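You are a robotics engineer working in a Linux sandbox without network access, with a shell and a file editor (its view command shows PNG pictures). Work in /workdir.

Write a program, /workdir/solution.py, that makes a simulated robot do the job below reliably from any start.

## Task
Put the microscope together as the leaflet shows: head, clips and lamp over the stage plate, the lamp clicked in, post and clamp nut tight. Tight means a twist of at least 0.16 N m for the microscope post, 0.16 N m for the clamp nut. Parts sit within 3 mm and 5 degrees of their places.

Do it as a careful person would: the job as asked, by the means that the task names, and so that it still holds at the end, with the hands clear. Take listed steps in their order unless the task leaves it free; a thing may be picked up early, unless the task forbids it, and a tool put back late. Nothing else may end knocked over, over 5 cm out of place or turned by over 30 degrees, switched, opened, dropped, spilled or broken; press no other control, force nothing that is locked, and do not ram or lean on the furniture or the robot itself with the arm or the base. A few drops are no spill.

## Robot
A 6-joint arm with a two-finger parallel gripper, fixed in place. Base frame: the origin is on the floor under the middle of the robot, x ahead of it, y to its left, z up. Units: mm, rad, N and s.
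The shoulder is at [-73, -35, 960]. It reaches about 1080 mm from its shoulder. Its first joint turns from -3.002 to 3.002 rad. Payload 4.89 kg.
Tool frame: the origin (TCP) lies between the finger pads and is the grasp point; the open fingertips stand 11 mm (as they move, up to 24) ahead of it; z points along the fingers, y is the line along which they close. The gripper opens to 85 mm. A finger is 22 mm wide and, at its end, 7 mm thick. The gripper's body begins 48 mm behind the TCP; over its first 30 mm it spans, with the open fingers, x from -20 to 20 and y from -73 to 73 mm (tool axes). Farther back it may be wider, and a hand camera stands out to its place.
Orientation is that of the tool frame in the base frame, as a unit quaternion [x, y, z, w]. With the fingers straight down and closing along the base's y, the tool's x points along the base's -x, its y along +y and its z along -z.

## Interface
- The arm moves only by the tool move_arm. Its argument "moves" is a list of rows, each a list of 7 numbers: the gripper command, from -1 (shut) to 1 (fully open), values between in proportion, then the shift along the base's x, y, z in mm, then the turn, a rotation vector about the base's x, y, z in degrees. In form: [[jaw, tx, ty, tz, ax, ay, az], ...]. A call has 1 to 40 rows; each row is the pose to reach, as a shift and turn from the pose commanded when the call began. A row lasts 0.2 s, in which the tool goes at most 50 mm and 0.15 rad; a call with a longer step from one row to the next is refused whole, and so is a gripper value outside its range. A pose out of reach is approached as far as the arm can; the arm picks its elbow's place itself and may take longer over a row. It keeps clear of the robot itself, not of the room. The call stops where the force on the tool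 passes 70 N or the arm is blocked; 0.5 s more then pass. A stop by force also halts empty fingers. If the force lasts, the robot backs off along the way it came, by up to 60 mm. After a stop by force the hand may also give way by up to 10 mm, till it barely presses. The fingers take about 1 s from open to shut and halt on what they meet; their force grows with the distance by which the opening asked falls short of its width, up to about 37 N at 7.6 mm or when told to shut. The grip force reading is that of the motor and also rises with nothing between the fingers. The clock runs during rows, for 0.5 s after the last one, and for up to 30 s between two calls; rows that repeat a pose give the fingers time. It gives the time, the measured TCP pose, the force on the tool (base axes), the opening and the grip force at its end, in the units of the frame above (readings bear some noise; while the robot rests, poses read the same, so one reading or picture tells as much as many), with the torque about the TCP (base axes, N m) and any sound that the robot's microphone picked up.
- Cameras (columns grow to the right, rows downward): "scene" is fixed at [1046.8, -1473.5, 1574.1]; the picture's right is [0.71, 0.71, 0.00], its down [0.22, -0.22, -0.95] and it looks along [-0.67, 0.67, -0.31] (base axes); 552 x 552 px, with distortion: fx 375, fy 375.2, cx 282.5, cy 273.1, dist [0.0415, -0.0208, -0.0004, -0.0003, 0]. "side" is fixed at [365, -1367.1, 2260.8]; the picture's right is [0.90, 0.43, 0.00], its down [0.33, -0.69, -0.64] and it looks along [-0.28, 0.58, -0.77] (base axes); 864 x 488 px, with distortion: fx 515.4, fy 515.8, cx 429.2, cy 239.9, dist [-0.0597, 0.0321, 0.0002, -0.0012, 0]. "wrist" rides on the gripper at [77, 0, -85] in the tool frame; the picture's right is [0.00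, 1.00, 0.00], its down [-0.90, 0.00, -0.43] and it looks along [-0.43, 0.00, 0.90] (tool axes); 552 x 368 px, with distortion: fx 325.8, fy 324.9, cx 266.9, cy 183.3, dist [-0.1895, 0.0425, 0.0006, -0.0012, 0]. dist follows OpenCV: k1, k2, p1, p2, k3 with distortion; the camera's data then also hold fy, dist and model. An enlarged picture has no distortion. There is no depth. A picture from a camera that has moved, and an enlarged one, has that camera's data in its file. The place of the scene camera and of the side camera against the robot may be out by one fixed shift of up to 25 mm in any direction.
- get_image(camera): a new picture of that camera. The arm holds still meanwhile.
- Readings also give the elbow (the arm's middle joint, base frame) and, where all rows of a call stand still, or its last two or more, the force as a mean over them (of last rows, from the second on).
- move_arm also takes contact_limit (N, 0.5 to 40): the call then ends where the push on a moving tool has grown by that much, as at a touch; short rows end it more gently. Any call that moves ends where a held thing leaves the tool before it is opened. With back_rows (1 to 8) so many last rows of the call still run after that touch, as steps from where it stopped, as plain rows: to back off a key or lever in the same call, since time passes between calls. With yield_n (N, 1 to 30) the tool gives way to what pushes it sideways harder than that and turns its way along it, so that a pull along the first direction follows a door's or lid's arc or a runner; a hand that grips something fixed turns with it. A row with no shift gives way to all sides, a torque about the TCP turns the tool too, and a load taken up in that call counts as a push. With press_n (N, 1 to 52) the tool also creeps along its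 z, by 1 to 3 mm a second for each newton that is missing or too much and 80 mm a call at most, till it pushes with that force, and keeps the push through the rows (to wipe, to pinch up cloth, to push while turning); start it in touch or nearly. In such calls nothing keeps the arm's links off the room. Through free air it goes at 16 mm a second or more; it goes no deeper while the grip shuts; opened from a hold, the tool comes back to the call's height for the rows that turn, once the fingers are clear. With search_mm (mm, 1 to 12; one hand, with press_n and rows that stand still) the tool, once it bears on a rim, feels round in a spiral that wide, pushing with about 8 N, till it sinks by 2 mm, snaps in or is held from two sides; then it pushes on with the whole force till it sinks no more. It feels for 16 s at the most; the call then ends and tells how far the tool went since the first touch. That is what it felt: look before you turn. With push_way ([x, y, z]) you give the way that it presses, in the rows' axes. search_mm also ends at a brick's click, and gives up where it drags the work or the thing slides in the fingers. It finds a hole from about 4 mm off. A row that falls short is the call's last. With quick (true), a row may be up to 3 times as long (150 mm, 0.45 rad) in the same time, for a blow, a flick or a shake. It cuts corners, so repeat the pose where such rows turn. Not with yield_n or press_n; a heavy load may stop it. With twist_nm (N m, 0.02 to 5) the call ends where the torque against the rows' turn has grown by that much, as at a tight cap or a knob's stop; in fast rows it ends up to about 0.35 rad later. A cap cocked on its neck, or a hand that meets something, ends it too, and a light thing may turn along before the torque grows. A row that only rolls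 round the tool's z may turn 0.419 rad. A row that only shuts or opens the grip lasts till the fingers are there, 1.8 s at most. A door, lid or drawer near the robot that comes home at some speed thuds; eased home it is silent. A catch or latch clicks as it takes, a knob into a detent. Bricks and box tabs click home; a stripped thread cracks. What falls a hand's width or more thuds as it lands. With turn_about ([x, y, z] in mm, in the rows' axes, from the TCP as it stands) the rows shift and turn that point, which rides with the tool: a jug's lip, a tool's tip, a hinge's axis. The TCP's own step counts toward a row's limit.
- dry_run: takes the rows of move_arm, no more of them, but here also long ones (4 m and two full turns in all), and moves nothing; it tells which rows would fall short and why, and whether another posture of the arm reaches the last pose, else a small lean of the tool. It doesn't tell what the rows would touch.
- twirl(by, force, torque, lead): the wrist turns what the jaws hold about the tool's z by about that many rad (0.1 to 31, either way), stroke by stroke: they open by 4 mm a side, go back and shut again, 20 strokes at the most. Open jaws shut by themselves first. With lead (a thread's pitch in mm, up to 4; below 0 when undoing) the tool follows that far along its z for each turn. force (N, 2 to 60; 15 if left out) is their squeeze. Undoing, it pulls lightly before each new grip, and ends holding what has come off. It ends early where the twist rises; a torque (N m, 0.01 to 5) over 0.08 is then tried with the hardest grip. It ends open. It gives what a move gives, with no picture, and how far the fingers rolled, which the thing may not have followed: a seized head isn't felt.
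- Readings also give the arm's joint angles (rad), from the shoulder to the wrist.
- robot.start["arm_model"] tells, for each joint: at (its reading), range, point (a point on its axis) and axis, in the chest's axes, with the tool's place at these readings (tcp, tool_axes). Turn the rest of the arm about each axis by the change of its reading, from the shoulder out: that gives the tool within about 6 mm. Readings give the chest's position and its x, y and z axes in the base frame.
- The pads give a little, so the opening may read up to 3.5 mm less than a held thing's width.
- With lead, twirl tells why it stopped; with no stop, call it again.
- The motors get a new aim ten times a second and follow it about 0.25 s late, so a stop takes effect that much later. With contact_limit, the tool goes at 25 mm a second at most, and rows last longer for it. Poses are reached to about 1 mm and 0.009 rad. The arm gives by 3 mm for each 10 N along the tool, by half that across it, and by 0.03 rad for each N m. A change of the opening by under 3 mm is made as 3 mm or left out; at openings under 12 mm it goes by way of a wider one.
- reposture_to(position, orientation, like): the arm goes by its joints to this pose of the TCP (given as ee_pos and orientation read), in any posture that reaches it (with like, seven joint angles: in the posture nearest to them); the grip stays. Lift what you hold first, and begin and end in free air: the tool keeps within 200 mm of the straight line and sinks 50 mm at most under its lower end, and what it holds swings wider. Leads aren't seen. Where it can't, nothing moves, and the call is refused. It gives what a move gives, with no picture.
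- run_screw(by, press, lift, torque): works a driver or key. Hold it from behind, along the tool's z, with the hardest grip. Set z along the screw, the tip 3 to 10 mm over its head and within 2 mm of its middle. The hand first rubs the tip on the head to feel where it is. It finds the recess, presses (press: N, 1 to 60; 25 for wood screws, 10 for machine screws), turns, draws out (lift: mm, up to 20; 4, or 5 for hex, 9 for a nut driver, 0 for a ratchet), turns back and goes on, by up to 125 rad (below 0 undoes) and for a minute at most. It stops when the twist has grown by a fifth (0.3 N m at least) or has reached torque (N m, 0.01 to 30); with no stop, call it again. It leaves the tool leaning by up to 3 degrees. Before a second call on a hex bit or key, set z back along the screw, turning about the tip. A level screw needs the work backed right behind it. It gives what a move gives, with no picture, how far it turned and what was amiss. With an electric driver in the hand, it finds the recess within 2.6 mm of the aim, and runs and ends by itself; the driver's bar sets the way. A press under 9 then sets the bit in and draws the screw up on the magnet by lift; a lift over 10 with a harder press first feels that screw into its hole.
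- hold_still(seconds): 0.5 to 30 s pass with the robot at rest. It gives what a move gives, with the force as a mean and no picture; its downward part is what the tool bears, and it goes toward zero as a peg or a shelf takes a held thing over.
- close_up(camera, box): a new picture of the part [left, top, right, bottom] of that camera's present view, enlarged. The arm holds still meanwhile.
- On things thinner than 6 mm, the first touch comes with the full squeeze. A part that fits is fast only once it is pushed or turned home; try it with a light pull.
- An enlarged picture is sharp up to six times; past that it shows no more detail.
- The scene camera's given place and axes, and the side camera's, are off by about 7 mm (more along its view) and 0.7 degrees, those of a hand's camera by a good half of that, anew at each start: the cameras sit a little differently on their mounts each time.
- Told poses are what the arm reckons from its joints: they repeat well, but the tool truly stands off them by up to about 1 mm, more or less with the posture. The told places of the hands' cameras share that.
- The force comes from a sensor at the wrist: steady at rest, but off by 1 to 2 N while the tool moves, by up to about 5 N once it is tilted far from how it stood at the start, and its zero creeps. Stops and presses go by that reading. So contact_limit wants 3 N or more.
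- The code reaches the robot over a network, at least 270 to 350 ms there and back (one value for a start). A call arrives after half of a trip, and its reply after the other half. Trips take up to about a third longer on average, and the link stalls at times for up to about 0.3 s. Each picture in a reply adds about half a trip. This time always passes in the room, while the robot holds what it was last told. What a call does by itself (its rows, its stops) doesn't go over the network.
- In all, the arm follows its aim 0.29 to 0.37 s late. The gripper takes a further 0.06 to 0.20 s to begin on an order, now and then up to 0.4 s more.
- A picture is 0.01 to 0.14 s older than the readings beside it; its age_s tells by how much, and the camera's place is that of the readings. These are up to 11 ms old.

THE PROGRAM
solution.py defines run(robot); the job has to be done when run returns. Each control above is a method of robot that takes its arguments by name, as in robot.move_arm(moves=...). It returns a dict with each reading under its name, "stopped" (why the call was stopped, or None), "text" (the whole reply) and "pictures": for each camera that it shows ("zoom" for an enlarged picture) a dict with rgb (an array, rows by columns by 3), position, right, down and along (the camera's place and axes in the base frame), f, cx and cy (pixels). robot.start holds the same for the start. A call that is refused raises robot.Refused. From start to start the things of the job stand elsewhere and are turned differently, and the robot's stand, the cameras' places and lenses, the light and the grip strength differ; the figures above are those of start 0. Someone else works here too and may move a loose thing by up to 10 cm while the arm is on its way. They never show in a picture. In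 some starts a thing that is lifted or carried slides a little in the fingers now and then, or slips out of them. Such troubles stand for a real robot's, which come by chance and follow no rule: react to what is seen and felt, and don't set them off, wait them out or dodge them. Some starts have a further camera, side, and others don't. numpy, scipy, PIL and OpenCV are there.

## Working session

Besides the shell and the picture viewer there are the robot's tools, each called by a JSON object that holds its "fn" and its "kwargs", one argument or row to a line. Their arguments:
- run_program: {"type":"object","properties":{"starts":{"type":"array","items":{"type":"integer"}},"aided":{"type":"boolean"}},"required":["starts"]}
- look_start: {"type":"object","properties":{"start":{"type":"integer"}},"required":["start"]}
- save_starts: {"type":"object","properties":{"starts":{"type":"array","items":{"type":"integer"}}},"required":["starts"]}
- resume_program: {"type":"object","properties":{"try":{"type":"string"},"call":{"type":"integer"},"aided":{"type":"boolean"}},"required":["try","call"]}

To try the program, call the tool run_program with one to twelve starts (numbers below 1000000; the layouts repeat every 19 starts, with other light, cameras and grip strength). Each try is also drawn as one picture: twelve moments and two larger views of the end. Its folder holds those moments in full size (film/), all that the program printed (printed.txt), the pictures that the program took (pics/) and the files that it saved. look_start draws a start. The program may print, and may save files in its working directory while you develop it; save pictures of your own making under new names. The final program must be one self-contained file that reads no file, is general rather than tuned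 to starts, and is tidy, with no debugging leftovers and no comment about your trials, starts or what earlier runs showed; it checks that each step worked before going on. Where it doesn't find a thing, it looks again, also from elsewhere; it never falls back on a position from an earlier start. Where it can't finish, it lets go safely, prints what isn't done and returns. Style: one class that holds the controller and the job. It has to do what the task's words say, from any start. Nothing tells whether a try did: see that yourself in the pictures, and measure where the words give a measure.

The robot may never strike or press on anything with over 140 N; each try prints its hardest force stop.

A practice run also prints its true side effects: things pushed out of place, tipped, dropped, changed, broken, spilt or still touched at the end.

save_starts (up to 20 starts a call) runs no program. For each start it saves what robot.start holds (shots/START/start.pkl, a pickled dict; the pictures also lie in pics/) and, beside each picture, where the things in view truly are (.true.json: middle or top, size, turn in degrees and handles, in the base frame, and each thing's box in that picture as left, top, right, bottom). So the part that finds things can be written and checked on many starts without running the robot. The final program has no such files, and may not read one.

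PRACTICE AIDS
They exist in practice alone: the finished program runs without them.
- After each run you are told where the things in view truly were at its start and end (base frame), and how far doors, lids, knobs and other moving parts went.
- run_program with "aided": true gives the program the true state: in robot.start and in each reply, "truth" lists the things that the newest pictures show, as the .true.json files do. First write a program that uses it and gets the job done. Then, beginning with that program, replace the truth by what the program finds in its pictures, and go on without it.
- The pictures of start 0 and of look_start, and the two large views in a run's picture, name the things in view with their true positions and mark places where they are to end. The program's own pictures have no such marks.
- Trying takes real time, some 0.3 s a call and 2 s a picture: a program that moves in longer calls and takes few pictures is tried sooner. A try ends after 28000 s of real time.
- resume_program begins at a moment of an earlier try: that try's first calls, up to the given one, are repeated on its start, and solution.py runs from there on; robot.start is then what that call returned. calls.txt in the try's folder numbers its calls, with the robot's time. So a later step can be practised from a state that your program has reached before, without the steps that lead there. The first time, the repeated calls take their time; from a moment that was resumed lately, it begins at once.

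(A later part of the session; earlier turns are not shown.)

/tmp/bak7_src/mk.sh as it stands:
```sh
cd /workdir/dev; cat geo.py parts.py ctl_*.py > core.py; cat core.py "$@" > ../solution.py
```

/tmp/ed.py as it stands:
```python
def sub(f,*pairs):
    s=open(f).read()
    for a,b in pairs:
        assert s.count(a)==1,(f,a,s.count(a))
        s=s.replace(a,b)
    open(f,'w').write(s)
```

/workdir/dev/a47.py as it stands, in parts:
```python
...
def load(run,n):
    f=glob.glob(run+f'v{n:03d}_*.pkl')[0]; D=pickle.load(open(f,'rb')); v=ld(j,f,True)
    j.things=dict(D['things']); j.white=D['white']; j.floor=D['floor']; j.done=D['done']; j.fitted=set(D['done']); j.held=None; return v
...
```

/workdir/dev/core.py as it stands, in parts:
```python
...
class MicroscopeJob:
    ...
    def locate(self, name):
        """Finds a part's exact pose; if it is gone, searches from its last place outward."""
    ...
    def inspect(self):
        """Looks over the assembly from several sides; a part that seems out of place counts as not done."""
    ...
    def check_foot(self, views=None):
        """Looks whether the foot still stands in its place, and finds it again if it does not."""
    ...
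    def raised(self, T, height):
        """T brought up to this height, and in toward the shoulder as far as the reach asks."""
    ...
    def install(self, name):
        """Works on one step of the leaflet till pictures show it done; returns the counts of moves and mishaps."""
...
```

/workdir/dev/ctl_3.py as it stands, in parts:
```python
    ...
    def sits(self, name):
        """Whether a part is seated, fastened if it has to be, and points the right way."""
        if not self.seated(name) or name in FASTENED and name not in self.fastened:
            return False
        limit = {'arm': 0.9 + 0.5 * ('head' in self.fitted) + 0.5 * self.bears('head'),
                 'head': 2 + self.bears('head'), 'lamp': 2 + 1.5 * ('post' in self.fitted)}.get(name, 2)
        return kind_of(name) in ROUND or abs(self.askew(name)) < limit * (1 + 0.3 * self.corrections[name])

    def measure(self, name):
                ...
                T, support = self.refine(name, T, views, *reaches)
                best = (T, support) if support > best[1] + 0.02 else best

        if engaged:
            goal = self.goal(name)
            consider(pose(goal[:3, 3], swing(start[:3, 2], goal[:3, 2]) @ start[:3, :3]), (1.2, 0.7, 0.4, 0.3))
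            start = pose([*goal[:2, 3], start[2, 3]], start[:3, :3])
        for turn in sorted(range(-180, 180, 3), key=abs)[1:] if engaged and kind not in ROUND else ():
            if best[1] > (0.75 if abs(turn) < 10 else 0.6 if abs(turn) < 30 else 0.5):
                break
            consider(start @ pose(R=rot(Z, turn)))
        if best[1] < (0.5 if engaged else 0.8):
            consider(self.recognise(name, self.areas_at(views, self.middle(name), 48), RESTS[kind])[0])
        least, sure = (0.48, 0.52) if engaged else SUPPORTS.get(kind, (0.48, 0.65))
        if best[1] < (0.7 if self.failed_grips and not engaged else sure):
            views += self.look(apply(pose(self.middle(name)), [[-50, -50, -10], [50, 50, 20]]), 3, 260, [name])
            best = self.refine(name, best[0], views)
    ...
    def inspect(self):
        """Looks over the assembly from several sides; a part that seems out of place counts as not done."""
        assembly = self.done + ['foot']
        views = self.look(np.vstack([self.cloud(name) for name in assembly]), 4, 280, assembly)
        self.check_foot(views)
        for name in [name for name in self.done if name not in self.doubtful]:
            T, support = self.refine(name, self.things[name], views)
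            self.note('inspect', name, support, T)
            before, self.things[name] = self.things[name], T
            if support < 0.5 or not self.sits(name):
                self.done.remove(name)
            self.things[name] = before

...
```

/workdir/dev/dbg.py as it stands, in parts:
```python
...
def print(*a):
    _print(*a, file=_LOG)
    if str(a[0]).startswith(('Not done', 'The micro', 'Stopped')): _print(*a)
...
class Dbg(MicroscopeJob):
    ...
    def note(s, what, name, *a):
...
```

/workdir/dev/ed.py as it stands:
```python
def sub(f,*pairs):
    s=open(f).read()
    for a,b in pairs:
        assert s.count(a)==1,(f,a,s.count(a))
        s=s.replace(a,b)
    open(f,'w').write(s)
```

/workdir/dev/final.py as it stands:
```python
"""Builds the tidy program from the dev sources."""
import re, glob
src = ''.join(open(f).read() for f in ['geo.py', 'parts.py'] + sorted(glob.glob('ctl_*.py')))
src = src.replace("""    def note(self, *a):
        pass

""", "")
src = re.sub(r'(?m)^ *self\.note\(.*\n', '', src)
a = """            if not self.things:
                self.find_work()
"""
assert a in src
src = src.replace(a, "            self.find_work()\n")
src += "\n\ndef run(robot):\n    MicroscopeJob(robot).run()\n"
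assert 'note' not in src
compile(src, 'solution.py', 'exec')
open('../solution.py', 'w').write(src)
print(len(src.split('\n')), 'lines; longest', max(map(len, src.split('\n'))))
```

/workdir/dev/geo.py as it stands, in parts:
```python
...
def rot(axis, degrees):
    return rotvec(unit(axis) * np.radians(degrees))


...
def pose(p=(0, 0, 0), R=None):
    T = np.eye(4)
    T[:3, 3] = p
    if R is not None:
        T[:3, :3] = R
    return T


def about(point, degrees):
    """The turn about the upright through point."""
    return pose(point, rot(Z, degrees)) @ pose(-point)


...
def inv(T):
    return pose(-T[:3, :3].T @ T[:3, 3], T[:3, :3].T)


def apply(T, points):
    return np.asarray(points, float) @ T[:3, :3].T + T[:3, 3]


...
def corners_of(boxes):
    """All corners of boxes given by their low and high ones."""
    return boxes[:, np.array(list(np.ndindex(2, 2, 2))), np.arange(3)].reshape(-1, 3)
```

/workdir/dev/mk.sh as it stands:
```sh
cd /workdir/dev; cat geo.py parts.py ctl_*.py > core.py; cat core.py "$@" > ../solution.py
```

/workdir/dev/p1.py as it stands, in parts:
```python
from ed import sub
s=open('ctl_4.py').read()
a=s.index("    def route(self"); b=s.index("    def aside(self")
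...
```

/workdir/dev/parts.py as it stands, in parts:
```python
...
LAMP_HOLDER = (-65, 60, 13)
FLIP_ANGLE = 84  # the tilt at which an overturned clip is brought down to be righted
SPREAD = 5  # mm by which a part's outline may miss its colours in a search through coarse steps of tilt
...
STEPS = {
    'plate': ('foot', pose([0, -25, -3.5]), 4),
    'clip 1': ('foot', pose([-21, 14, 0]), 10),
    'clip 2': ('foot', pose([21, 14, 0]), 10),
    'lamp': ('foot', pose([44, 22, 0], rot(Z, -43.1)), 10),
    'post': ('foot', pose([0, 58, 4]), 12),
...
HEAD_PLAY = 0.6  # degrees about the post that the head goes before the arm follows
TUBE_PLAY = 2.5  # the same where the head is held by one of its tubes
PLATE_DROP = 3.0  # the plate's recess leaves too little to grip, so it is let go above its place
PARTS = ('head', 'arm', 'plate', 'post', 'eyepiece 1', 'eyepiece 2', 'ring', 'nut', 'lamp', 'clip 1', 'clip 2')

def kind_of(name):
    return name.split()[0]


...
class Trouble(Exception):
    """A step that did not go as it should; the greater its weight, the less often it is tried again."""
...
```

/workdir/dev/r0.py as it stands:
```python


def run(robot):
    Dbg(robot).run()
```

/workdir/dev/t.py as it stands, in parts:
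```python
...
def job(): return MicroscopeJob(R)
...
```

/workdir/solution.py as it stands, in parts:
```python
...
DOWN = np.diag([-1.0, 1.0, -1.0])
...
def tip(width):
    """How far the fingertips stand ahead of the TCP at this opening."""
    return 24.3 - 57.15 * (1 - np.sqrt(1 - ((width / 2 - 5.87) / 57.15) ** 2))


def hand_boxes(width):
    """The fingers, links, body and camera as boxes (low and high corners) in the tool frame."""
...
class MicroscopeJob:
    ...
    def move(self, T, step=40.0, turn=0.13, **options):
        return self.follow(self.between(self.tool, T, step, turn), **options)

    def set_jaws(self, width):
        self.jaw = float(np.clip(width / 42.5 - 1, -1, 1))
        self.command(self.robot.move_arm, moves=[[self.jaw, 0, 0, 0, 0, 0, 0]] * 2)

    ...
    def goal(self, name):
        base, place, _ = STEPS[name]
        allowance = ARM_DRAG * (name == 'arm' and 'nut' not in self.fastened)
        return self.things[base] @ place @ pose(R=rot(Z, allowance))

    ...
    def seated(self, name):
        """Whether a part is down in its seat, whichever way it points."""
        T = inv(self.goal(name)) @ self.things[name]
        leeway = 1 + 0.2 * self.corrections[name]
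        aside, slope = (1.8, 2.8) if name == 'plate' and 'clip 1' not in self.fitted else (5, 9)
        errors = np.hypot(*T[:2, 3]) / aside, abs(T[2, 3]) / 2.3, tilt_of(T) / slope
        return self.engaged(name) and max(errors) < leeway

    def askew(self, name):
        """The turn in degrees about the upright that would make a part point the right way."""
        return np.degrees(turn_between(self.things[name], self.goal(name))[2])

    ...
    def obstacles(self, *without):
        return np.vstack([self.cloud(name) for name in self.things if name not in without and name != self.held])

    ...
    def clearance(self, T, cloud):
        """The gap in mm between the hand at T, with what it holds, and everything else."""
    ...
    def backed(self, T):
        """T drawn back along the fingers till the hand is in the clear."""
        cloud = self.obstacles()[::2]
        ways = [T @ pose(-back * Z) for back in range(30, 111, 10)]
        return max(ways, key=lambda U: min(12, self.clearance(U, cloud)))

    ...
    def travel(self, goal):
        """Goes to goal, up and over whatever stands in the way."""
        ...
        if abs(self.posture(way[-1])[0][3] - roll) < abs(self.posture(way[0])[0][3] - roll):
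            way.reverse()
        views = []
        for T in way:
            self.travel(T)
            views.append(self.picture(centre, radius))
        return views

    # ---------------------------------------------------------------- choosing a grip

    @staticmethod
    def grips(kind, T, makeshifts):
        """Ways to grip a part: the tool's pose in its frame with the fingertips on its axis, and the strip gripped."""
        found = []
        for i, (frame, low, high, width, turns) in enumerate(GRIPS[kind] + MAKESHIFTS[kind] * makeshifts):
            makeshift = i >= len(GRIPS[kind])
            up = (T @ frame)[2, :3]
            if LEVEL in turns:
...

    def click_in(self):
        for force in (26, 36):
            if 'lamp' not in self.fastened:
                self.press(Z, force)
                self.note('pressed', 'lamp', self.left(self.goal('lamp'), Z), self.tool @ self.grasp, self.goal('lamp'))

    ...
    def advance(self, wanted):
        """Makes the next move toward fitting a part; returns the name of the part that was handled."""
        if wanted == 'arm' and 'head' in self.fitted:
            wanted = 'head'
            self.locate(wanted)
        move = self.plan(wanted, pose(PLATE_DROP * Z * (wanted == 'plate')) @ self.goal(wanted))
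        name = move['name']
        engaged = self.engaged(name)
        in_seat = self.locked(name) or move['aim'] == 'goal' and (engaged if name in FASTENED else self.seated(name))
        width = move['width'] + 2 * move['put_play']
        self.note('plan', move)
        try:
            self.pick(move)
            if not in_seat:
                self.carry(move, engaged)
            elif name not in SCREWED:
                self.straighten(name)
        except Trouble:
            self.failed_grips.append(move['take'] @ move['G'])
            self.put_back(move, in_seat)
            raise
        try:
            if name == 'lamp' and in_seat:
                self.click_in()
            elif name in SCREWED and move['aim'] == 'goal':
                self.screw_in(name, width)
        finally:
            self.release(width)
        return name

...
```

```bash
cd /workdir/dev; python3 final.py; cp ../solution.py bak10/solution_final_untested.py; cp geo.py parts.py ctl_*.py bak10/; cat > /tmp/e4.py <<'EOF'
from ed import sub
sub('ctl_4.py',
("""    # ---------------------------------------------------------------- choosing a grip
""",
"""    def fingertips_on(self, spot, motion):
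        \"\"\"The tool pose with most room in which an edge of the shut fingertips lies on spot and can go this motion.\"\"\"
        cloud = self.obstacles()
        cloud = cloud[cloud[:, 2] > spot[2] + 4][::2]
        best = (3, None)
        for lean, heading in itertools.product(sorted(range(-55, 56, 10), key=abs), range(0, 360, 15)):
            T = pose(spot, rot(Z, heading) @ rot(Y, lean) @ DOWN) @ pose([11 * np.sign(lean), 0, -tip(0)])
            ways = (T, motion @ T, pose(8 * Z) @ T @ pose(-40 * Z), pose(8 * Z) @ motion @ T @ pose(-40 * Z))
            if self.clearance(T, cloud) > best[0]:
                best = max(best, (min(12, *(self.clearance(U, cloud) for U in ways)), T), key=lambda way: way[0])
        if best[1] is None:
            raise Trouble('the fingers cannot get at it', weight=4)
        return best[1]

    # ---------------------------------------------------------------- choosing a grip
"""))
sub('ctl_5.py',
("""    def click_in(self):
""",
"""    def brush(self, name):
        \"\"\"Turns a seated clip by dragging its leaf with the shut fingertips.\"\"\"
        T = self.things[name]
        motion = about(T[:3, 3], self.askew(name))
        self.set_jaws(0)
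        above = pose(8 * Z) @ self.fingertips_on(apply(T, LEAF), motion)
        self.travel(self.backed(above))
        if self.move(above, step=10, contact_limit=5):
            self.move(pose(-12 * Z) @ above, step=1, contact_limit=3)
            self.note('brush', name, 0, self.tool, pose(-8 * Z) @ above)
            self.move(motion @ self.tool, step=1, turn=0.03, press_n=3, push_way=[0, 0, -1])
            self.note('brushed', name, 0, self.tool, motion @ pose(-8 * Z) @ above)
            self.things[name], self.jolted = motion @ T, True
            self.move(pose(8 * Z) @ self.tool, step=4)
        self.move(self.backed(self.tool), step=12)

    def click_in(self):
"""),
("""        if wanted == 'arm' and 'head' in self.fitted:
""",
"""        if kind_of(wanted) == 'clip' and 'lamp' in self.fitted and self.seated(wanted):
            self.brush(wanted)
            return wanted
        if wanted == 'arm' and 'head' in self.fitted:
"""))
sub('parts.py', ("FLIP_ANGLE = 84", "LEAF = (0, -35, 3.6)  # a point near the end of a clip's leaf\nFLIP_ANGLE = 84"))
EOF
PYTHONPATH=. python3 /tmp/e4.py; sh mk.sh dbg.py r0.py; cat > a50.py <<'EOF'
from t import *
import sys
stage={'lamp':4,'nut':8,'all':11}
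for f in sorted(glob.glob('/workdir/runs/057_*/log.txt'))[:6]:
  s=sorted(glob.glob(f[:-7]+'s*.pkl'),key=lambda p:int(p.split('/s')[-1][:-4]))[-1]
  for st,n in stage.items():
    j=job(); d=pickle.load(open(s,'rb')); d.pop('reply'); d.pop('n'); j.__dict__.update(d)
    names=list(STEPS)
    for e in names[:n]: j.things[e]=j.goal(e)
    for e in names[n:]: j.things.pop(e,None)
    j.done=names[:n]; j.fitted=set(names[:n]); j.failed_grips=[]; j.width=0
    out=[]
    for c in ('clip 1','clip 2'):
      keep=j.things[c]; T=j.things[c]=keep@pose(R=rot(Z,15))
      t=time.time()
      try:
        U=j.fingertips_on(apply(T,LEAF),about(T[:3,3],-15)); L=inv(j.things['foot'])@U
        cl=j.obstacles(); cl=cl[cl[:,2]>j.floor+30]
        low=apply(U,corners_of(hand_boxes(0)))[:,2].min()-apply(T,LEAF)[2]
        out.append('z %s x %s clear %.0f low %.1f %.1fs' % (L[:3,2],L[:3,0],j.clearance(U,cl),low,time.time()-t))
      except Trouble as e: out.append(str(e))
      j.things[c]=keep
    print(f.split('/')[-2],st,' | '.join(out),flush=True)
EOF
timeout 550 python3 a50.py
```

```text
1754 lines; longest 120
057_start225 lamp z [-0.09  0.   -1.  ] x [ 1.   -0.   -0.09] clear 15 low 0.0 0.2s | z [ 0.29  0.5  -0.82] x [-0.41 -0.71 -0.57] clear 12 low 0.0 0.2s
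057_start225 nut z [ 0.82 -0.   -0.57] x [ 0.57 -0.    0.82] clear 14 low 0.0 0.6s | z [-0.71  0.41 -0.57] x [-0.5   0.29  0.82] clear 14 low 0.0 0.5s
057_start225 all z [ 0.    0.82 -0.57] x [-0.   -0.57 -0.82] clear 4 low -17.7 1.5s | z [-0.21  0.79 -0.57] x [ 0.15 -0.55 -0.82] clear 4 low -17.7 1.5s
057_start229 lamp z [-0.09 -0.   -1.  ] x [ 1.    0.01 -0.09] clear 15 low 0.0 0.2s | z [ 0.28  0.5  -0.82] x [-0.4  -0.71 -0.57] clear 12 low 0.0 0.2s
057_start229 nut z [ 0.79  0.22 -0.57] x [0.55 0.15 0.82] clear 12 low 0.0 0.5s | z [-0.71  0.4  -0.57] x [-0.5   0.28  0.82] clear 14 low 0.0 0.5s
057_start229 all z [ 0.4   0.71 -0.57] x [-0.28 -0.5  -0.82] clear 4 low -17.7 1.4s | z [-0.71  0.4  -0.57] x [ 0.5  -0.28 -0.82] clear 4 low -17.7 1.4s
057_start236 lamp z [-0.09  0.   -1.  ] x [ 1.   -0.   -0.09] clear 15 low 0.0 0.2s | z [ 0.29  0.5  -0.82] x [-0.41 -0.71 -0.57] clear 12 low 0.0 0.1s
057_start236 nut z [ 0.79  0.21 -0.57] x [0.55 0.15 0.82] clear 16 low 0.0 0.5s | z [-0.58  0.58 -0.57] x [-0.4   0.41  0.82] clear 16 low 0.0 0.5s
057_start236 all z [ 0.58  0.58 -0.57] x [-0.41 -0.4  -0.82] clear 3 low -17.7 1.4s | z [-0.21  0.79 -0.57] x [ 0.15 -0.55 -0.82] clear 4 low -17.7 1.4s
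057_start237 lamp z [-0.09 -0.   -1.  ] x [ 1.    0.   -0.09] clear 15 low 0.0 0.2s | z [ 0.29  0.5  -0.82] x [-0.41 -0.71 -0.57] clear 12 low 0.0 0.2s
057_start237 nut z [ 0.71  0.41 -0.57] x [0.5  0.29 0.82] clear 17 low 0.0 0.5s | z [-0.58  0.58 -0.57] x [-0.41  0.4   0.82] clear 16 low 0.0 0.5s
057_start237 all z [ 0.41  0.71 -0.57] x [-0.29 -0.5  -0.82] clear 4 low -17.7 1.4s | z [-0.71  0.41 -0.57] x [ 0.5  -0.29 -0.82] clear 4 low -17.7 1.4s
057_start238 lamp z [-0.09  0.   -1.  ] x [ 1.   -0.   -0.09] clear 15 low 0.0 0.2s | z [ 0.29  0.5  -0.82] x [-0.41 -0.71 -0.57] clear 12 low 0.0 0.2s
057_start238 nut z [ 0.79  0.21 -0.57] x [0.55 0.15 0.82] clear 16 low 0.0 0.5s | z [-0.58  0.58 -0.57] x [-0.41  0.41  0.82] clear 16 low 0.0 0.5s
057_start238 all z [ 0.41  0.71 -0.57] x [-0.29 -0.5  -0.82] clear 4 low -17.7 1.4s | z [-0.71  0.41 -0.57] x [ 0.5  -0.29 -0.82] clear 4 low -17.7 1.4s
057_start239 lamp z [-0.09  0.   -1.  ] x [ 1.   -0.   -0.09] clear 15 low 0.0 0.2s | z [ 0.29  0.5  -0.82] x [-0.41 -0.71 -0.57] clear 12 low 0.0 0.2s
057_start239 nut z [ 0.79  0.21 -0.57] x [0.55 0.15 0.82] clear 12 low 0.0 0.5s | z [-0.71  0.41 -0.57] x [-0.5   0.29  0.82] clear 14 low 0.0 0.5s
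057_start239 all z [ 0.41  0.71 -0.57] x [-0.29 -0.5  -0.82] clear 4 low -17.7 1.4s | z [-0.71  0.41 -0.57] x [ 0.5  -0.29 -0.82] clear 4 low -17.7 1.5s
```

```bash
cd /workdir/dev; cat > /tmp/e5.py <<'EOF'
from ed import sub
sub('ctl_4.py',
("""        cloud = cloud[cloud[:, 2] > spot[2] + 4][::2]
        best = (3, None)
        for lean, heading in itertools.product(sorted(range(-55, 56, 10), key=abs), range(0, 360, 15)):
""",
"""        cloud = cloud[(cloud[:, 2] > spot[2] + 4) | (np.linalg.norm(cloud - spot, axis=1) > 55)][::2]
        best = (5, None)
        for lean, heading in itertools.product(sorted(range(-65, 66, 10), key=abs), range(0, 360, 15)):
"""))
EOF
PYTHONPATH=. python3 /tmp/e5.py; sh mk.sh dbg.py r0.py; sed -i 's/\[:6\]/[:12]/; s/stage={.*/stage={"all":11}/' a50.py; timeout 550 python3 a50.py; ls /workdir/runs/057_start24{2,4}/s*.pkl | tr '\n' ' '
```

```text
057_start225 all z [ 0.91 -0.   -0.42] x [ 0.42 -0.    0.91] clear 13 low 0.0 2.5s | z [-0.91  0.   -0.42] x [-0.42  0.    0.91] clear 10 low 0.0 1.7s
057_start229 all the fingers cannot get at it | z [-0.91 -0.01 -0.42] x [-0.42 -0.    0.91] clear 9 low 0.0 1.7s
057_start236 all z [ 0.87 -0.24 -0.42] x [ 0.41 -0.11  0.91] clear 11 low 0.0 1.7s | z [-0.87  0.24 -0.42] x [-0.41  0.11  0.91] clear 15 low 0.0 1.8s
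057_start237 all z [ 0.64  0.64 -0.42] x [0.3  0.3  0.91] clear 5 low 0.0 1.7s | z [-0.91 -0.   -0.42] x [-0.42 -0.    0.91] clear 10 low 0.0 1.8s
057_start238 all z [ 0.64  0.64 -0.42] x [0.3  0.3  0.91] clear 5 low 0.0 1.9s | z [-0.91  0.   -0.42] x [-0.42  0.    0.91] clear 10 low 0.0 1.8s
057_start239 all the fingers cannot get at it | z [-0.91  0.   -0.42] x [-0.42  0.    0.91] clear 10 low 0.0 1.8s
057_start240 all z [ 0.87 -0.24 -0.42] x [ 0.41 -0.11  0.91] clear 11 low 0.0 1.7s | z [-0.91  0.   -0.42] x [-0.42  0.    0.91] clear 10 low 0.0 1.7s
057_start241 all z [ 0.87 -0.25 -0.42] x [ 0.41 -0.11  0.91] clear 11 low 0.0 1.9s | z [-0.87  0.25 -0.42] x [-0.41  0.11  0.91] clear 15 low 0.0 1.9s
057_start242 all z [ 0.64  0.64 -0.42] x [0.3  0.3  0.91] clear 5 low 0.0 1.9s | z [-0.91  0.   -0.42] x [-0.42  0.    0.91] clear 10 low 0.0 1.8s
057_start243 all z [ 0.87 -0.24 -0.42] x [ 0.41 -0.11  0.91] clear 11 low 0.0 1.8s | z [-0.91  0.01 -0.42] x [-0.42  0.    0.91] clear 10 low 0.0 1.7s
057_start244 all z [ 0.91 -0.   -0.42] x [ 0.42 -0.    0.91] clear 13 low 0.0 1.7s | z [-0.91  0.   -0.42] x [-0.42  0.    0.91] clear 10 low 0.0 1.7s
057_start245 all the fingers cannot get at it | z [-0.91  0.   -0.42] x [-0.42  0.    0.91] clear 10 low 0.0 1.7s
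/workdir/runs/057_start242/s030.pkl /workdir/runs/057_start242/s054.pkl /workdir/runs/057_start242/s078.pkl /workdir/runs/057_start242/s107.pkl /workdir/runs/057_start242/s159.pkl /workdir/runs/057_start242/s200.pkl /workdir/runs/057_start242/s232.pkl /workdir/runs/057_start242/s256.pkl /workdir/runs/057_start242/s301.pkl /workdir/runs/057_start242/s305.pkl /workdir/runs/057_start242/s341.pkl /workdir/runs/057_start242/s345.pkl /workdir/runs/057_start242/s373.pkl /workdir/runs/057_start242/s407.pkl /workdir/runs/057_start244/s030.pkl /workdir/runs/057_start244/s054.pkl /workdir/runs/057_start244/s078.pkl /workdir/runs/057_start244/s122.pkl /workdir/runs/057_start244/s212.pkl /workdir/runs/057_start244/s266.pkl /workdir/runs/057_start244/s303.pkl /workdir/runs/057_start244/s327.pkl /workdir/runs/057_start244/s374.pkl /workdir/runs/057_start244/s392.pkl /workdir/runs/057_start244/s428.pkl /workdir/runs/057_start244/s432.pkl /workdir/runs/057_start244/s460.pkl 
```

```bash
cd /workdir/dev; cat > r13.py <<'EOF'

def run(robot):
    j = Dbg(robot, STATE)
    for a1, a2 in ((-12, 15), (20, -9)):
        print('#### perturb', a1, a2)
        before = dict(j.things)
        for name, a in (('clip 1', a1), ('clip 2', a2)):
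            j.locate(name)
            j.askew = lambda n: a
            try: j.brush(name)
            except Trouble as t: print('rig', t)
            del j.askew
            j.locate(name)
        j.things = before
        j.corrections = dict.fromkeys(STEPS, 0)
        want = list(j.done)
        j.inspect()
        print('#### done', j.done)
        for name in want:
            if name not in j.done:
                try: print(j.install(name))
                except Trouble as t: print('rig', t)
                j.done.append(name)
    j.check_foot()
    j.move(j.raised(j.tool, j.floor + 350))
EOF
echo "STATE='/workdir/runs/057_start244/s212.pkl'" > st.py; sh mk.sh dbg.py st.py r13.py
```

```text
(no output)
```

{"fn": "resume_program", "kwargs": {
  "try": "057_start244",
  "call": 212
}}

```text
start 244: the program ran to its end; ended at 1003 s after 202 calls; force stops 0; side effects: none; picture: runs/058_start244/film.png
truly, at the start (base frame, mm): round stage plate middle [620.0, 495.0, 754.0], turned -90.0 degrees; stage clip middle [534.0, 518.0, 758.0], turned -73.0 degrees; stage clip middle [526.0, 472.0, 758.0], turned -90.0 degrees; stop ring middle [560.0, 575.0, 750.0], turned -90.0 degrees; focus arm middle [579.0, 660.0, 764.0], turned -90.0 degrees; microscope head middle [599.0, 42.0, 797.0], turned -100.0 degrees; eyepiece middle [535.0, 195.0, 766.0], turned -100.0 degrees; eyepiece middle [505.0, 41.0, 766.0], turned -12.0 degrees; spot lamp middle [647.0, 107.0, 753.0], turned -106.0 degrees; microscope post middle [630.0, 575.0, 811.0], turned -90.0 degrees; clamp nut middle [503.0, 575.0, 753.0], turned -90.0 degrees; microscope foot middle [595.0, 340.0, 759.0], turned -90.0 degrees; blue parts tray middle [575.0, 102.0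, 748.0], turned -100.0 degrees
truly, at the end (base frame, mm): round stage plate middle [570.0, 340.0, 762.0], turned -112.0 degrees; stage clip middle [590.0, 320.0, 763.0], turned -92.0 degrees; stage clip middle [590.0, 361.0, 763.0], turned -89.0 degrees; stop ring middle [560.0, 575.0, 750.0], turned -90.0 degrees; focus arm middle [579.0, 660.0, 764.0], turned -90.0 degrees; microscope head middle [516.0, 112.0, 797.0], turned 90.0 degrees; eyepiece middle [535.0, 195.0, 766.0], turned -100.0 degrees; eyepiece middle [505.0, 41.0, 766.0], turned -12.0 degrees; spot lamp middle [609.0, 303.0, 788.0], turned -89.0 degrees; microscope post middle [630.0, 575.0, 811.0], turned -90.0 degrees; clamp nut middle [503.0, 575.0, 753.0], turned -90.0 degrees; microscope foot middle [595.0, 340.0, 759.0], turned -90.0 degrees; blue parts tray middle [575.0, 580.0, 748.0], turned -90.0 degrees; microscope leaflet middle [874.0, 289.0, 873.0], turned -108.0 degrees
```

```bash
cd /workdir/runs; cut -c1-200 058_start244/log.txt | grep -v "inspect \(plate\|lamp\)\|\] foot" | head -70
```

```text
#### perturb -12 15
[216] measure clip 1 0.83 GOAL [-0.1 -0.2  0.5] [-0.7 -0.9  0. ]
[220] brush clip 1 0.00 [ 0.7  0.1 -0.9] [-0.4 -0.1 -0.1] F=[-0.1  0.4  0.4]
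[221] brushed clip 1 0.00 [ 0.8 -0.9 -0.5] [-0.3  0.4 -0.1] F=[ 0.  -0.8  2.5]
[227] measure clip 1 0.78 GOAL [-0.5  0.   1.7] [-1.  -0.8 -9.3]
[231] measure clip 2 0.92 GOAL [-0.1  0.   1.5] [-0.1  0.4 -0.6]
[235] brush clip 2 0.00 [-0.   0.1 -0.1] [ 0.1 -0.2 -0.4] F=[-0.4  1.7  1.7]
[236] brushed clip 2 0.00 [ 0.2  0.2 -0.2] [ 0.1  0.  -0.2] F=[0.1 1.8 3.3]
[242] measure clip 2 0.93 GOAL [0.1 0.1 0.7] [-0.4  0.2 12. ]
[250] inspect clip 1 0.85 GOAL [-0.1  0.3  1.5] [ 1.1 -3.1 -9. ]
[250] inspect clip 2 0.44 GOAL [-0.5 -0.1  1.6] [1.5 1.6 1.4]
#### done ['plate', 'lamp']
[254] measure clip 1 0.83 GOAL [-0.3 -0.   1.1] [-0.7 -0.9 -9.3]
[258] brush clip 1 0.00 [-0.  -0.3 -0.2] [-0.  -0.  -0.2] F=[-0.2  0.7  0.9]
[259] brushed clip 1 0.00 [-0.2  0.4 -0.2] [ 0.1 -0.4 -0. ] F=[-0.9  1.8  4. ]
[269] measure clip 1 0.81 GOAL [ 0.3 -0.3  1.1] [-0.7 -0.8 -2.6]
[273] brush clip 1 0.00 [ 0.3  0.1 -0.2] [-0.   0.2 -0.1] F=[0.  0.4 0.9]
[274] brushed clip 1 0.00 [-0.1  0.6  0.2] [-0.   0.2 -0.1] F=[-0.6  0.5  4.5]
[284] measure clip 1 0.79 GOAL [ 0.2 -0.3  1.2] [-0.4 -1.1 -1.5]
(2, 0)
[288] measure clip 2 0.93 GOAL [0.1 0.1 1.1] [-0.3  0.  12. ]
[292] brush clip 2 0.00 [ 0.1 -0.5 -0.8] [ 0.2 -0.2  0.2] F=[-0.3  1.9  2.1]
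[293] brushed clip 2 0.00 [-0.3 -1.1 -0.4] [-0.1  0.1  0.2] F=[0.1 1.5 2.7]
[303] measure clip 2 0.94 GOAL [-0.8 -0.   1.4] [-0.3  0.4  4.4]
[307] brush clip 2 0.00 [-0.4  0.  -0.1] [-0.1 -0.1  0.3] F=[0.3 1.4 3.4]
[308] brushed clip 2 0.00 [ 0.1  0.1 -0.2] [-0.1 -0.3  0.4] F=[0.2 0.4 4.6]
[318] measure clip 2 0.91 GOAL [-0.9 -0.5  1.2] [-0.3  0.8  0.9]
(2, 0)
#### perturb 20 -9
[322] measure clip 1 0.77 GOAL [ 0.6 -0.4  1. ] [-0.6 -1.3 -1.4]
[326] brush clip 1 0.00 [ 0.2  0.  -0.3] [-0.1 -0.1 -0.1] F=[0.  0.9 0.4]
[327] brushed clip 1 0.00 [ 0.1 -0.2 -0.4] [ 0.1 -0.2 -0.2] F=[-0.8  1.1  2.8]
[333] measure clip 1 0.80 GOAL [ 0.1 -0.3  1.2] [-0.  -1.1 17.3]
[337] measure clip 2 0.95 GOAL [-0.8 -0.3  0.4] [-0.9  0.7  0.9]
[341] brush clip 2 0.00 [-0.4  0.6 -0.7] [ 0.  -0.2  0. ] F=[0.  2.5 2.4]
[342] brushed clip 2 0.00 [-0.7  0.1 -0.5] [0.4 0.2 0.1] F=[-0.3  1.8  1.7]
[348] measure clip 2 0.94 GOAL [-0.2 -0.1  0.9] [-0.5  0.7 -6.1]
[356] inspect clip 1 0.51 GOAL [ 0.3 -0.6  1.2] [-0.2 -2.6 -4.5]
[356] inspect clip 2 0.83 GOAL [-0.2 -0.5  1.4] [-0.1 -0.7 -5.8]
#### done ['plate', 'lamp']
[360] measure clip 1 0.81 GOAL [ 0.2 -0.2  1.1] [-0.1 -1.3 17.2]
[364] brush clip 1 0.00 [ 0.2 -0.2 -0.7] [ 0.2 -0.  -0.2] F=[-0.1  0.3  0.9]
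[365] brushed clip 1 0.00 [ 0.7 -0.  -0.2] [ 0.1  0.2 -0.1] F=[ 0.5 -0.5  3. ]
[375] measure clip 1 0.80 GOAL [-0.3 -0.1  1. ] [-0.2 -1.1  3.1]
[379] brush clip 1 0.00 [-0.4 -0.3 -0.6] [0.1 0.4 0. ] F=[-0.2  0.4  0.5]
[380] brushed clip 1 0.00 [ 0.1 -0.3 -0.3] [ 0.2  0.5 -0.2] F=[-0.2 -0.6  2.7]
[390] measure clip 1 0.76 GOAL [-0.5 -0.1  1.1] [-0.2 -1.1  0.8]
(2, 0)
[394] measure clip 2 0.95 GOAL [-0.7 -0.2  0.4] [-0.8  0.8 -6.1]
[398] brush clip 2 0.00 [-0.3  0.2 -1. ] [-0.  -0.   0.3] F=[-0.4  2.   2.3]
[399] brushed clip 2 0.00 [-0.5  0.  -0.5] [-0.1 -0.1  0.1] F=[-1.   3.   3.5]
[409] measure clip 2 0.96 GOAL [0.2 0.2 1.1] [-0.3  0.4 -2.1]
(1, 0)
```

```bash
cd /workdir/runs; cat 057_*/log.txt 056_*/log.txt | grep "\] inspect" | python3 -c "
import sys,collections,numpy as np
d=collections.defaultdict(list)
for l in sys.stdin:
    t=l.split(); i=t.index('GOAL'); d[' '.join(t[2:i-1])].append(float(t[i-1]))
for k,v in d.items(): print(k,len(v),np.round(np.percentile(v,[0,2,5,10,25,50]),2))
"; cat 057_*/log.txt 056_*/log.txt | grep "\] measure.*GOAL" | python3 -c "
import sys,collections,numpy as np
d=collections.defaultdict(list)
for l in sys.stdin:
    t=l.split(); i=t.index('GOAL'); d[' '.join(t[2:i-1])].append(float(t[i-1]))
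for k,v in d.items(): print(k,len(v),np.round(np.percentile(v,[0,2,5,10,25,50]),2))
"
```

```text
plate 94 [0.   0.65 0.67 0.68 0.7  0.73]
clip 1 92 [0.49 0.65 0.68 0.71 0.77 0.81]
clip 2 94 [0.62 0.65 0.67 0.7  0.77 0.82]
lamp 94 [0.65 0.69 0.71 0.72 0.74 0.79]
post 82 [0.49 0.54 0.59 0.66 0.72 0.77]
ring 82 [0.75 0.79 0.8  0.82 0.84 0.92]
nut 69 [0.77 0.78 0.79 0.81 0.84 0.87]
head 46 [0.68 0.68 0.68 0.69 0.7  0.74]
arm 24 [0.67 0.67 0.67 0.68 0.69 0.71]
eyepiece 1 23 [0.73 0.73 0.73 0.74 0.78 0.8 ]
eyepiece 2 23 [0.64 0.65 0.66 0.67 0.7  0.73]
plate 25 [0.71 0.75 0.8  0.8  0.82 0.84]
clip 1 31 [0.72 0.73 0.75 0.76 0.79 0.81]
clip 2 26 [0.77 0.77 0.77 0.78 0.81 0.84]
lamp 55 [0.63 0.71 0.73 0.74 0.78 0.82]
post 24 [0.7  0.7  0.72 0.75 0.77 0.8 ]
ring 23 [0.9  0.9  0.91 0.91 0.92 0.94]
arm 105 [0.62 0.67 0.68 0.68 0.69 0.71]
nut 23 [0.75 0.76 0.77 0.78 0.79 0.8 ]
head 69 [0.67 0.67 0.68 0.7  0.71 0.74]
eyepiece 1 23 [0.8  0.8  0.81 0.81 0.82 0.85]
eyepiece 2 23 [0.81 0.81 0.82 0.82 0.84 0.85]
```

```bash
cd /workdir/dev; cat > /tmp/e6.py <<'EOF'
from ed import sub
sub('ctl_3.py',
("(0.75 if abs(turn) < 10 else 0.6 if abs(turn) < 30 else 0.5)", "(0.75 if abs(turn) < 10 else 0.6)"),
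("            if support < 0.5 or not self.sits(name):", "            if support < 0.62 or not self.sits(name):"))
sub('ctl_5.py',
("""        T = self.things[name]
        motion = about(T[:3, 3], self.askew(name))
""",
"""        T, error = self.things[name], self.askew(name)
        motion = about(T[:3, 3], error + np.copysign(LEAF_PLAY, error))
"""),
("self.things[name], self.jolted = motion @ T, True", "self.things[name], self.jolted = about(T[:3, 3], error) @ T, True"))
sub('parts.py', ("TUBE_PLAY = 2.5  # the same where the head is held by one of its tubes\n", "TUBE_PLAY = 2.5  # the same where the head is held by one of its tubes\nLEAF_PLAY = 2.0  # degrees by which a clip lags behind the fingertips that drag its leaf\n"))
EOF
PYTHONPATH=. python3 /tmp/e6.py; echo "STATE='/workdir/runs/057_start236/s435.pkl'" > st.py; sh mk.sh dbg.py st.py r13.py
```

```text
(no output)
```

{"fn": "resume_program", "kwargs": {
  "try": "057_start236",
  "call": 435
}}

```text
start 236: the program ran to its end; ended at 3725 s after 780 calls; force stops 4, the hardest at 82 N; side effects: none; picture: runs/059_start236/film.png
truly, at the start (base frame, mm): round stage plate middle [231.0, 720.0, 754.0], turned -43.0 degrees; stage clip middle [149.0, 667.0, 758.0], turned -43.0 degrees; stage clip middle [183.0, 636.0, 758.0], turned -43.0 degrees; stop ring middle [141.0, 717.0, 750.0], turned 132.0 degrees; focus arm middle [83.0, 804.0, 764.0], turned -43.0 degrees; microscope head middle [501.0, 344.0, 797.0], turned 65.0 degrees; eyepiece middle [382.0, 427.0, 766.0], turned -41.0 degrees; eyepiece middle [414.0, 391.0, 766.0], turned 132.0 degrees; spot lamp middle [450.0, 445.0, 752.0], turned 149.0 degrees; microscope post middle [180.0, 782.0, 811.0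], turned -43.0 degrees; clamp nut middle [92.0, 690.0, 753.0], turned -43.0 degrees; blue parts tray middle [138.0, 746.0, 748.0], turned -43.0 degrees
truly, at the end (base frame, mm): round stage plate middle [298.0, 588.0, 762.0], turned -67.0 degrees; stage clip middle [302.0, 615.0, 763.0], turned -50.0 degrees; stage clip middle [326.0, 583.0, 763.0], turned -53.0 degrees; stop ring middle [364.0, 637.0, 842.0], turned 120.0 degrees; focus arm middle [326.0, 608.0, 868.0], turned -52.0 degrees; microscope head middle [297.0, 585.0, 889.0], turned -54.0 degrees; eyepiece middle [382.0, 427.0, 766.0], turned -41.0 degrees; eyepiece middle [270.0, 599.0, 937.0], turned -161.0 degrees; spot lamp middle [351.0, 581.0, 788.0], turned -52.0 degrees; microscope post middle [364.0, 637.0, 833.0], turned -66.0 degrees; clamp nut middle [364.0, 637.0, 897.0], turned -177.0 degrees; microscope foot middle [318.0, 602.0, 759.0], turned -53.0 degrees; microscope leaflet middle [447.0, 824.0, 873.0], turned -51.0 degrees; blue parts tray middle [138.0, 746.0, 748.0], turned -43.0 degrees
```

```bash
cd /workdir/runs; cut -c1-220 059_start236/log.txt | grep -v "inspect \(plate\|lamp\|post\|ring\|nut\)" | head -90
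```

```text
#### perturb -12 15
[439] measure clip 1 0.83 GOAL [-0.5  0.1  1.3] [-1.3 -0.3  0.3]
   [441] w=0.0 F=[-0.2 -1.4  4.3] stops so far: 1, the hardest at 74 N | stopped in row 40: the force on the tool passed its limit at 74 N (the readings are from after the stop); the commanded pose is now the measured on
rig the arm was stopped on its way
   [442] w=0.0 F=[0.9 0.2 1.7] stops so far: 1, the hardest at 74 N
   [444] w=0.0 F=[-0.5  0.  -0.4] stops so far: 1, the hardest at 74 N
[445] measure clip 1 0.80 GOAL [-0.6  0.4  1.4] [-1.2  0.2  0.7]
   [446] w=0.0 F=[ 0.5 -0.3  1.4] stops so far: 1, the hardest at 74 N
   [448] w=0.0 F=[ 1.6 -0.4  1.8] stops so far: 1, the hardest at 74 N
[449] measure clip 2 0.85 GOAL [-0.7 -0.1  1.3] [-1.   0.9  0.5]
   [450] w=0.0 F=[ 1.3 -0.5  1.4] stops so far: 1, the hardest at 74 N
   [451] w=0.0 F=[ 0.6 -1.1  4.6] stops so far: 2, the hardest at 82 N | stopped in row 23: the force on the tool passed its limit at 82 N (the readings are from after the stop); the commanded pose is now the measured on
rig the arm was stopped on its way
   [452] w=0.0 F=[ 0.9 -0.4  1. ] stops so far: 2, the hardest at 82 N
   [454] w=0.0 F=[ 0.9 -0.4  1.4] stops so far: 2, the hardest at 82 N
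[455] measure clip 2 0.76 GOAL [-1.2 -0.1  1.4] [-0.8  1.5  0.8]
   [456] w=0.0 F=[ 0.4 -0.7  0. ] stops so far: 2, the hardest at 82 N
   [458] w=0.0 F=[0.4 0.1 0.2] stops so far: 2, the hardest at 82 N
   [460] w=0.0 F=[ 0.2 -0.3  0. ] stops so far: 2, the hardest at 82 N
   [462] w=0.0 F=[-0.5 -0.4 -0.2] stops so far: 2, the hardest at 82 N
[463] foot foot 0.95 [-0.   0.5  0. ] [-0.  0.  0.] at [321.6 590.6 758.2] tilt 0
[463] inspect clip 1 0.88 GOAL [-0.5  0.8  0.8] [2.8 1.6 3.6]
[463] inspect clip 2 0.84 GOAL [-0.3  0.2  1. ] [-0.3  0.6  0.5]
[463] inspect head 0.74 GOAL [ 1.4  1.  -0.7] [ 0.8 -1.1 -1.9]
[463] inspect arm 0.75 GOAL [ 0.1  0.7 -0.3] [0.2 0.9 0.4]
[463] inspect eyepiece 1 0.86 GOAL [-0.   1.2 -1.1] [-0.3  0.1 90.1]
#### done ['plate', 'clip 2', 'lamp', 'post', 'ring', 'nut', 'head', 'arm', 'eyepiece 1']
   [464] w=0.0 F=[ 0.  -0.4 -0.8] stops so far: 2, the hardest at 82 N
   [466] w=0.0 F=[ 0.6 -0.7  0.8] stops so far: 2, the hardest at 82 N
[467] measure clip 1 0.84 GOAL [-0.4  0.5  1.4] [-0.9 -0.2  0.7]
(0, 0)
#### perturb 20 -9
   [468] w=0.0 F=[0.8 0.  1.4] stops so far: 2, the hardest at 82 N
   [470] w=0.0 F=[-0.8  0.  -0.7] stops so far: 2, the hardest at 82 N
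[471] measure clip 1 0.78 GOAL [-0.6  0.4  1.2] [-1.2  0.3  0.7]
   [472] w=0.0 F=[-0.8  0.2 -0.7] stops so far: 2, the hardest at 82 N
   [473] w=0.0 F=[ 0.  -0.3 -1.9] stops so far: 2, the hardest at 82 N
   [474] w=0.0 F=[-0.8  0.1 -1.9] stops so far: 2, the hardest at 82 N
   [475] w=0.0 F=[-0.8 -0.3 -1. ] stops so far: 2, the hardest at 82 N
[475] brush clip 1 0.00 [-1.  -0.5  0.2] [0.  0.2 0.2] F=[-0.8 -0.3 -1. ]
   [476] w=0.0 F=[-1.9 -0.3  2.9] the forearm leant on something, up to 7 N | stops so far: 2, the hardest at 82 N
[476] brushed clip 1 0.00 [-0.7 -0.5  0. ] [ 0.  -0.2 -0.2] F=[-1.9 -0.3  2.9]
   [477] w=0.0 F=[-1.1  0.  -1.5] the forearm leant on something, up to 6 N | stops so far: 2, the hardest at 82 N
   [478] w=0.0 F=[-0.5 -0.5 -2.6] stops so far: 2, the hardest at 82 N
   [479] w=0.0 F=[0.9 0.  1.5] stops so far: 2, the hardest at 82 N
   [481] w=0.0 F=[-0.1 -0.8 -0.1] stops so far: 2, the hardest at 82 N
[482] measure clip 1 0.89 GOAL [-1.2  0.2  1.2] [-0.7 -0.2 20.1]
   [483] w=0.0 F=[ 0.7 -0.1  0.8] stops so far: 2, the hardest at 82 N
   [485] w=0.0 F=[ 1.2 -0.5  1.4] stops so far: 2, the hardest at 82 N
[486] measure clip 2 0.78 GOAL [-1.9 -0.7  0.8] [-1.2  1.2  1. ]
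   [487] w=0.0 F=[ 1.  -0.8  1.4] stops so far: 2, the hardest at 82 N
   [488] w=0.0 F=[-1.8 -5.1  2.5] stops so far: 3, the hardest at 82 N | stopped in row 21: the force on the tool passed its limit at 71 N (the readings are from after the stop); the commanded pose is now the measured on
rig the arm was stopped on its way
   [489] w=0.0 F=[ 0.  -0.4  1. ] stops so far: 3, the hardest at 82 N
   [491] w=0.0 F=[0.6 0.1 1.2] stops so far: 3, the hardest at 82 N
[492] measure clip 2 0.81 GOAL [-2.2 -0.2  0.6] [-1.   1.5  1.2]
   [493] w=0.0 F=[ 0.1 -0.7 -0.1] stops so far: 3, the hardest at 82 N
   [495] w=0.0 F=[ 0.5 -0.2  0.2] stops so far: 3, the hardest at 82 N
   [497] w=0.0 F=[ 0.3 -0.1 -0.3] stops so far: 3, the hardest at 82 N
   [499] w=0.0 F=[-0.7  0.5 -0.3] stops so far: 3, the hardest at 82 N
[500] foot foot 0.88 [-1.  0. -0.] [-0.  -0.   0.6] at [320.5 590.9 758.2] tilt 0
[500] inspect clip 2 0.82 GOAL [-1.3 -0.3  1.3] [ 0.2 -1.1  1.1]
[500] inspect head 0.24 GOAL [ 0.8  3.2 -2.4] [ 2.4 -1.1  0.9]
[500] inspect arm 0.41 GOAL [-1.2 -0.1  0.7] [-0.8  1.7  0.2]
[500] inspect eyepiece 1 0.20 GOAL [ 2.5  0.7 -0.5] [-0.9 -2.1 88.8]
[500] inspect clip 1 0.70 GOAL [-1.9  0.2  0.5] [-0.   6.3 -2.3]
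#### done ['plate', 'clip 2', 'lamp', 'post', 'ring', 'nut']
   [501] w=0.0 F=[0.2 0.5 0.5] stops so far: 3, the hardest at 82 N
   [503] w=0.0 F=[ 0.1 -0.5  0.3] stops so far: 3, the hardest at 82 N
   [505] w=0.0 F=[-0.2  0.2 -0.1] stops so far: 3, the hardest at 82 N
   [507] w=0.0 F=[0.5 0.3 0.2] stops so far: 3, the hardest at 82 N
   [509] w=0.0 F=[-0.5 -0.4 -0.2] stops so far: 3, the hardest at 82 N
[510] measure head 0.18 GOAL [ 4.  -2.5 -1.9] [-1.9 -3.9 18.1]
head: it cannot be made out
   [511] w=0.0 F=[ 0.  -0.3  1.4] stops so far: 3, the hardest at 82 N
   [513] w=0.0 F=[ 0.4 -0.3  0.6] stops so far: 3, the hardest at 82 N
[514] foot foot 0.95 [-1.5 -0.4  0. ] [0.  0.  0.6] at [319.9 591.  758.2] tilt 0
   [515] w=0.0 F=[0.  0.6 0. ] stops so far: 3, the hardest at 82 N
   [517] w=0.0 F=[ 0.2 -0.5  0.4] stops so far: 3, the hardest at 82 N
   [519] w=0.0 F=[-0.2  0.6 -0.7] stops so far: 3, the hardest at 82 N
   [521] w=0.0 F=[ 0.2 -0.4  0.2] stops so far: 3, the hardest at 82 N
   [523] w=0.0 F=[ 0.   0.  -0.1] stops so far: 3, the hardest at 82 N
[524] measure head 0.27 GOAL [ 0.5 -4.6 -2.6] [-2.4 -1.6 14. ]
head: it cannot be made out
   [525] w=0.0 F=[ 0.2 -0.2 -0.2] stops so far: 3, the hardest at 82 N
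   [527] w=0.0 F=[0.1 0.4 0.2] stops so far: 3, the hardest at 82 N
[528] foot foot 0.96 [ 0.6 -0.1 -0. ] [-0.  0.  0.] at [320.2 590.5 758.1] tilt 0
   [529] w=0.0 F=[0.7 0.  0.5] stops so far: 3, the hardest at 82 N
   [531] w=0.0 F=[0.3 0.  0.6] stops so far: 3, the hardest at 82 N
   [533] w=0.0 F=[ 0.1 -0.2  0.3] stops so far: 3, the hardest at 82 N
```

```bash
cd /workdir/runs/059_start236; ls | head -5; ls film; grep -n "" calls.txt | sed -n '438,453p;486,489p' | cut -c1-400
```

```text
calls.txt
film
film.png
log.txt
pics
00_0s.png
01_52s.png
02_155s.png
03_253s.png
04_543s.png
05_893s.png
06_1245s.png
07_1548s.png
08_2132s.png
09_2628s.png
10_3426s.png
11_3725s.png
438:438 1231.8 s move_arm
439:439 1232.1 s close_up
440:440 1234.3 s move_arm
441:441 1245.2 s move_arm
442:442 1251.6 s move_arm
443:443 1251.9 s close_up
444:444 1258.9 s move_arm
445:445 1259.2 s close_up
446:446 1266.5 s move_arm
447:447 1266.9 s close_up
448:448 1272.0 s move_arm
449:449 1272.5 s close_up
450:450 1274.1 s move_arm
451:451 1281.0 s move_arm
452:452 1284.6 s move_arm
453:453 1284.9 s close_up
486:486 1384.2 s close_up
487:487 1385.8 s move_arm
488:488 1393.0 s move_arm
489:489 1396.3 s move_arm
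```

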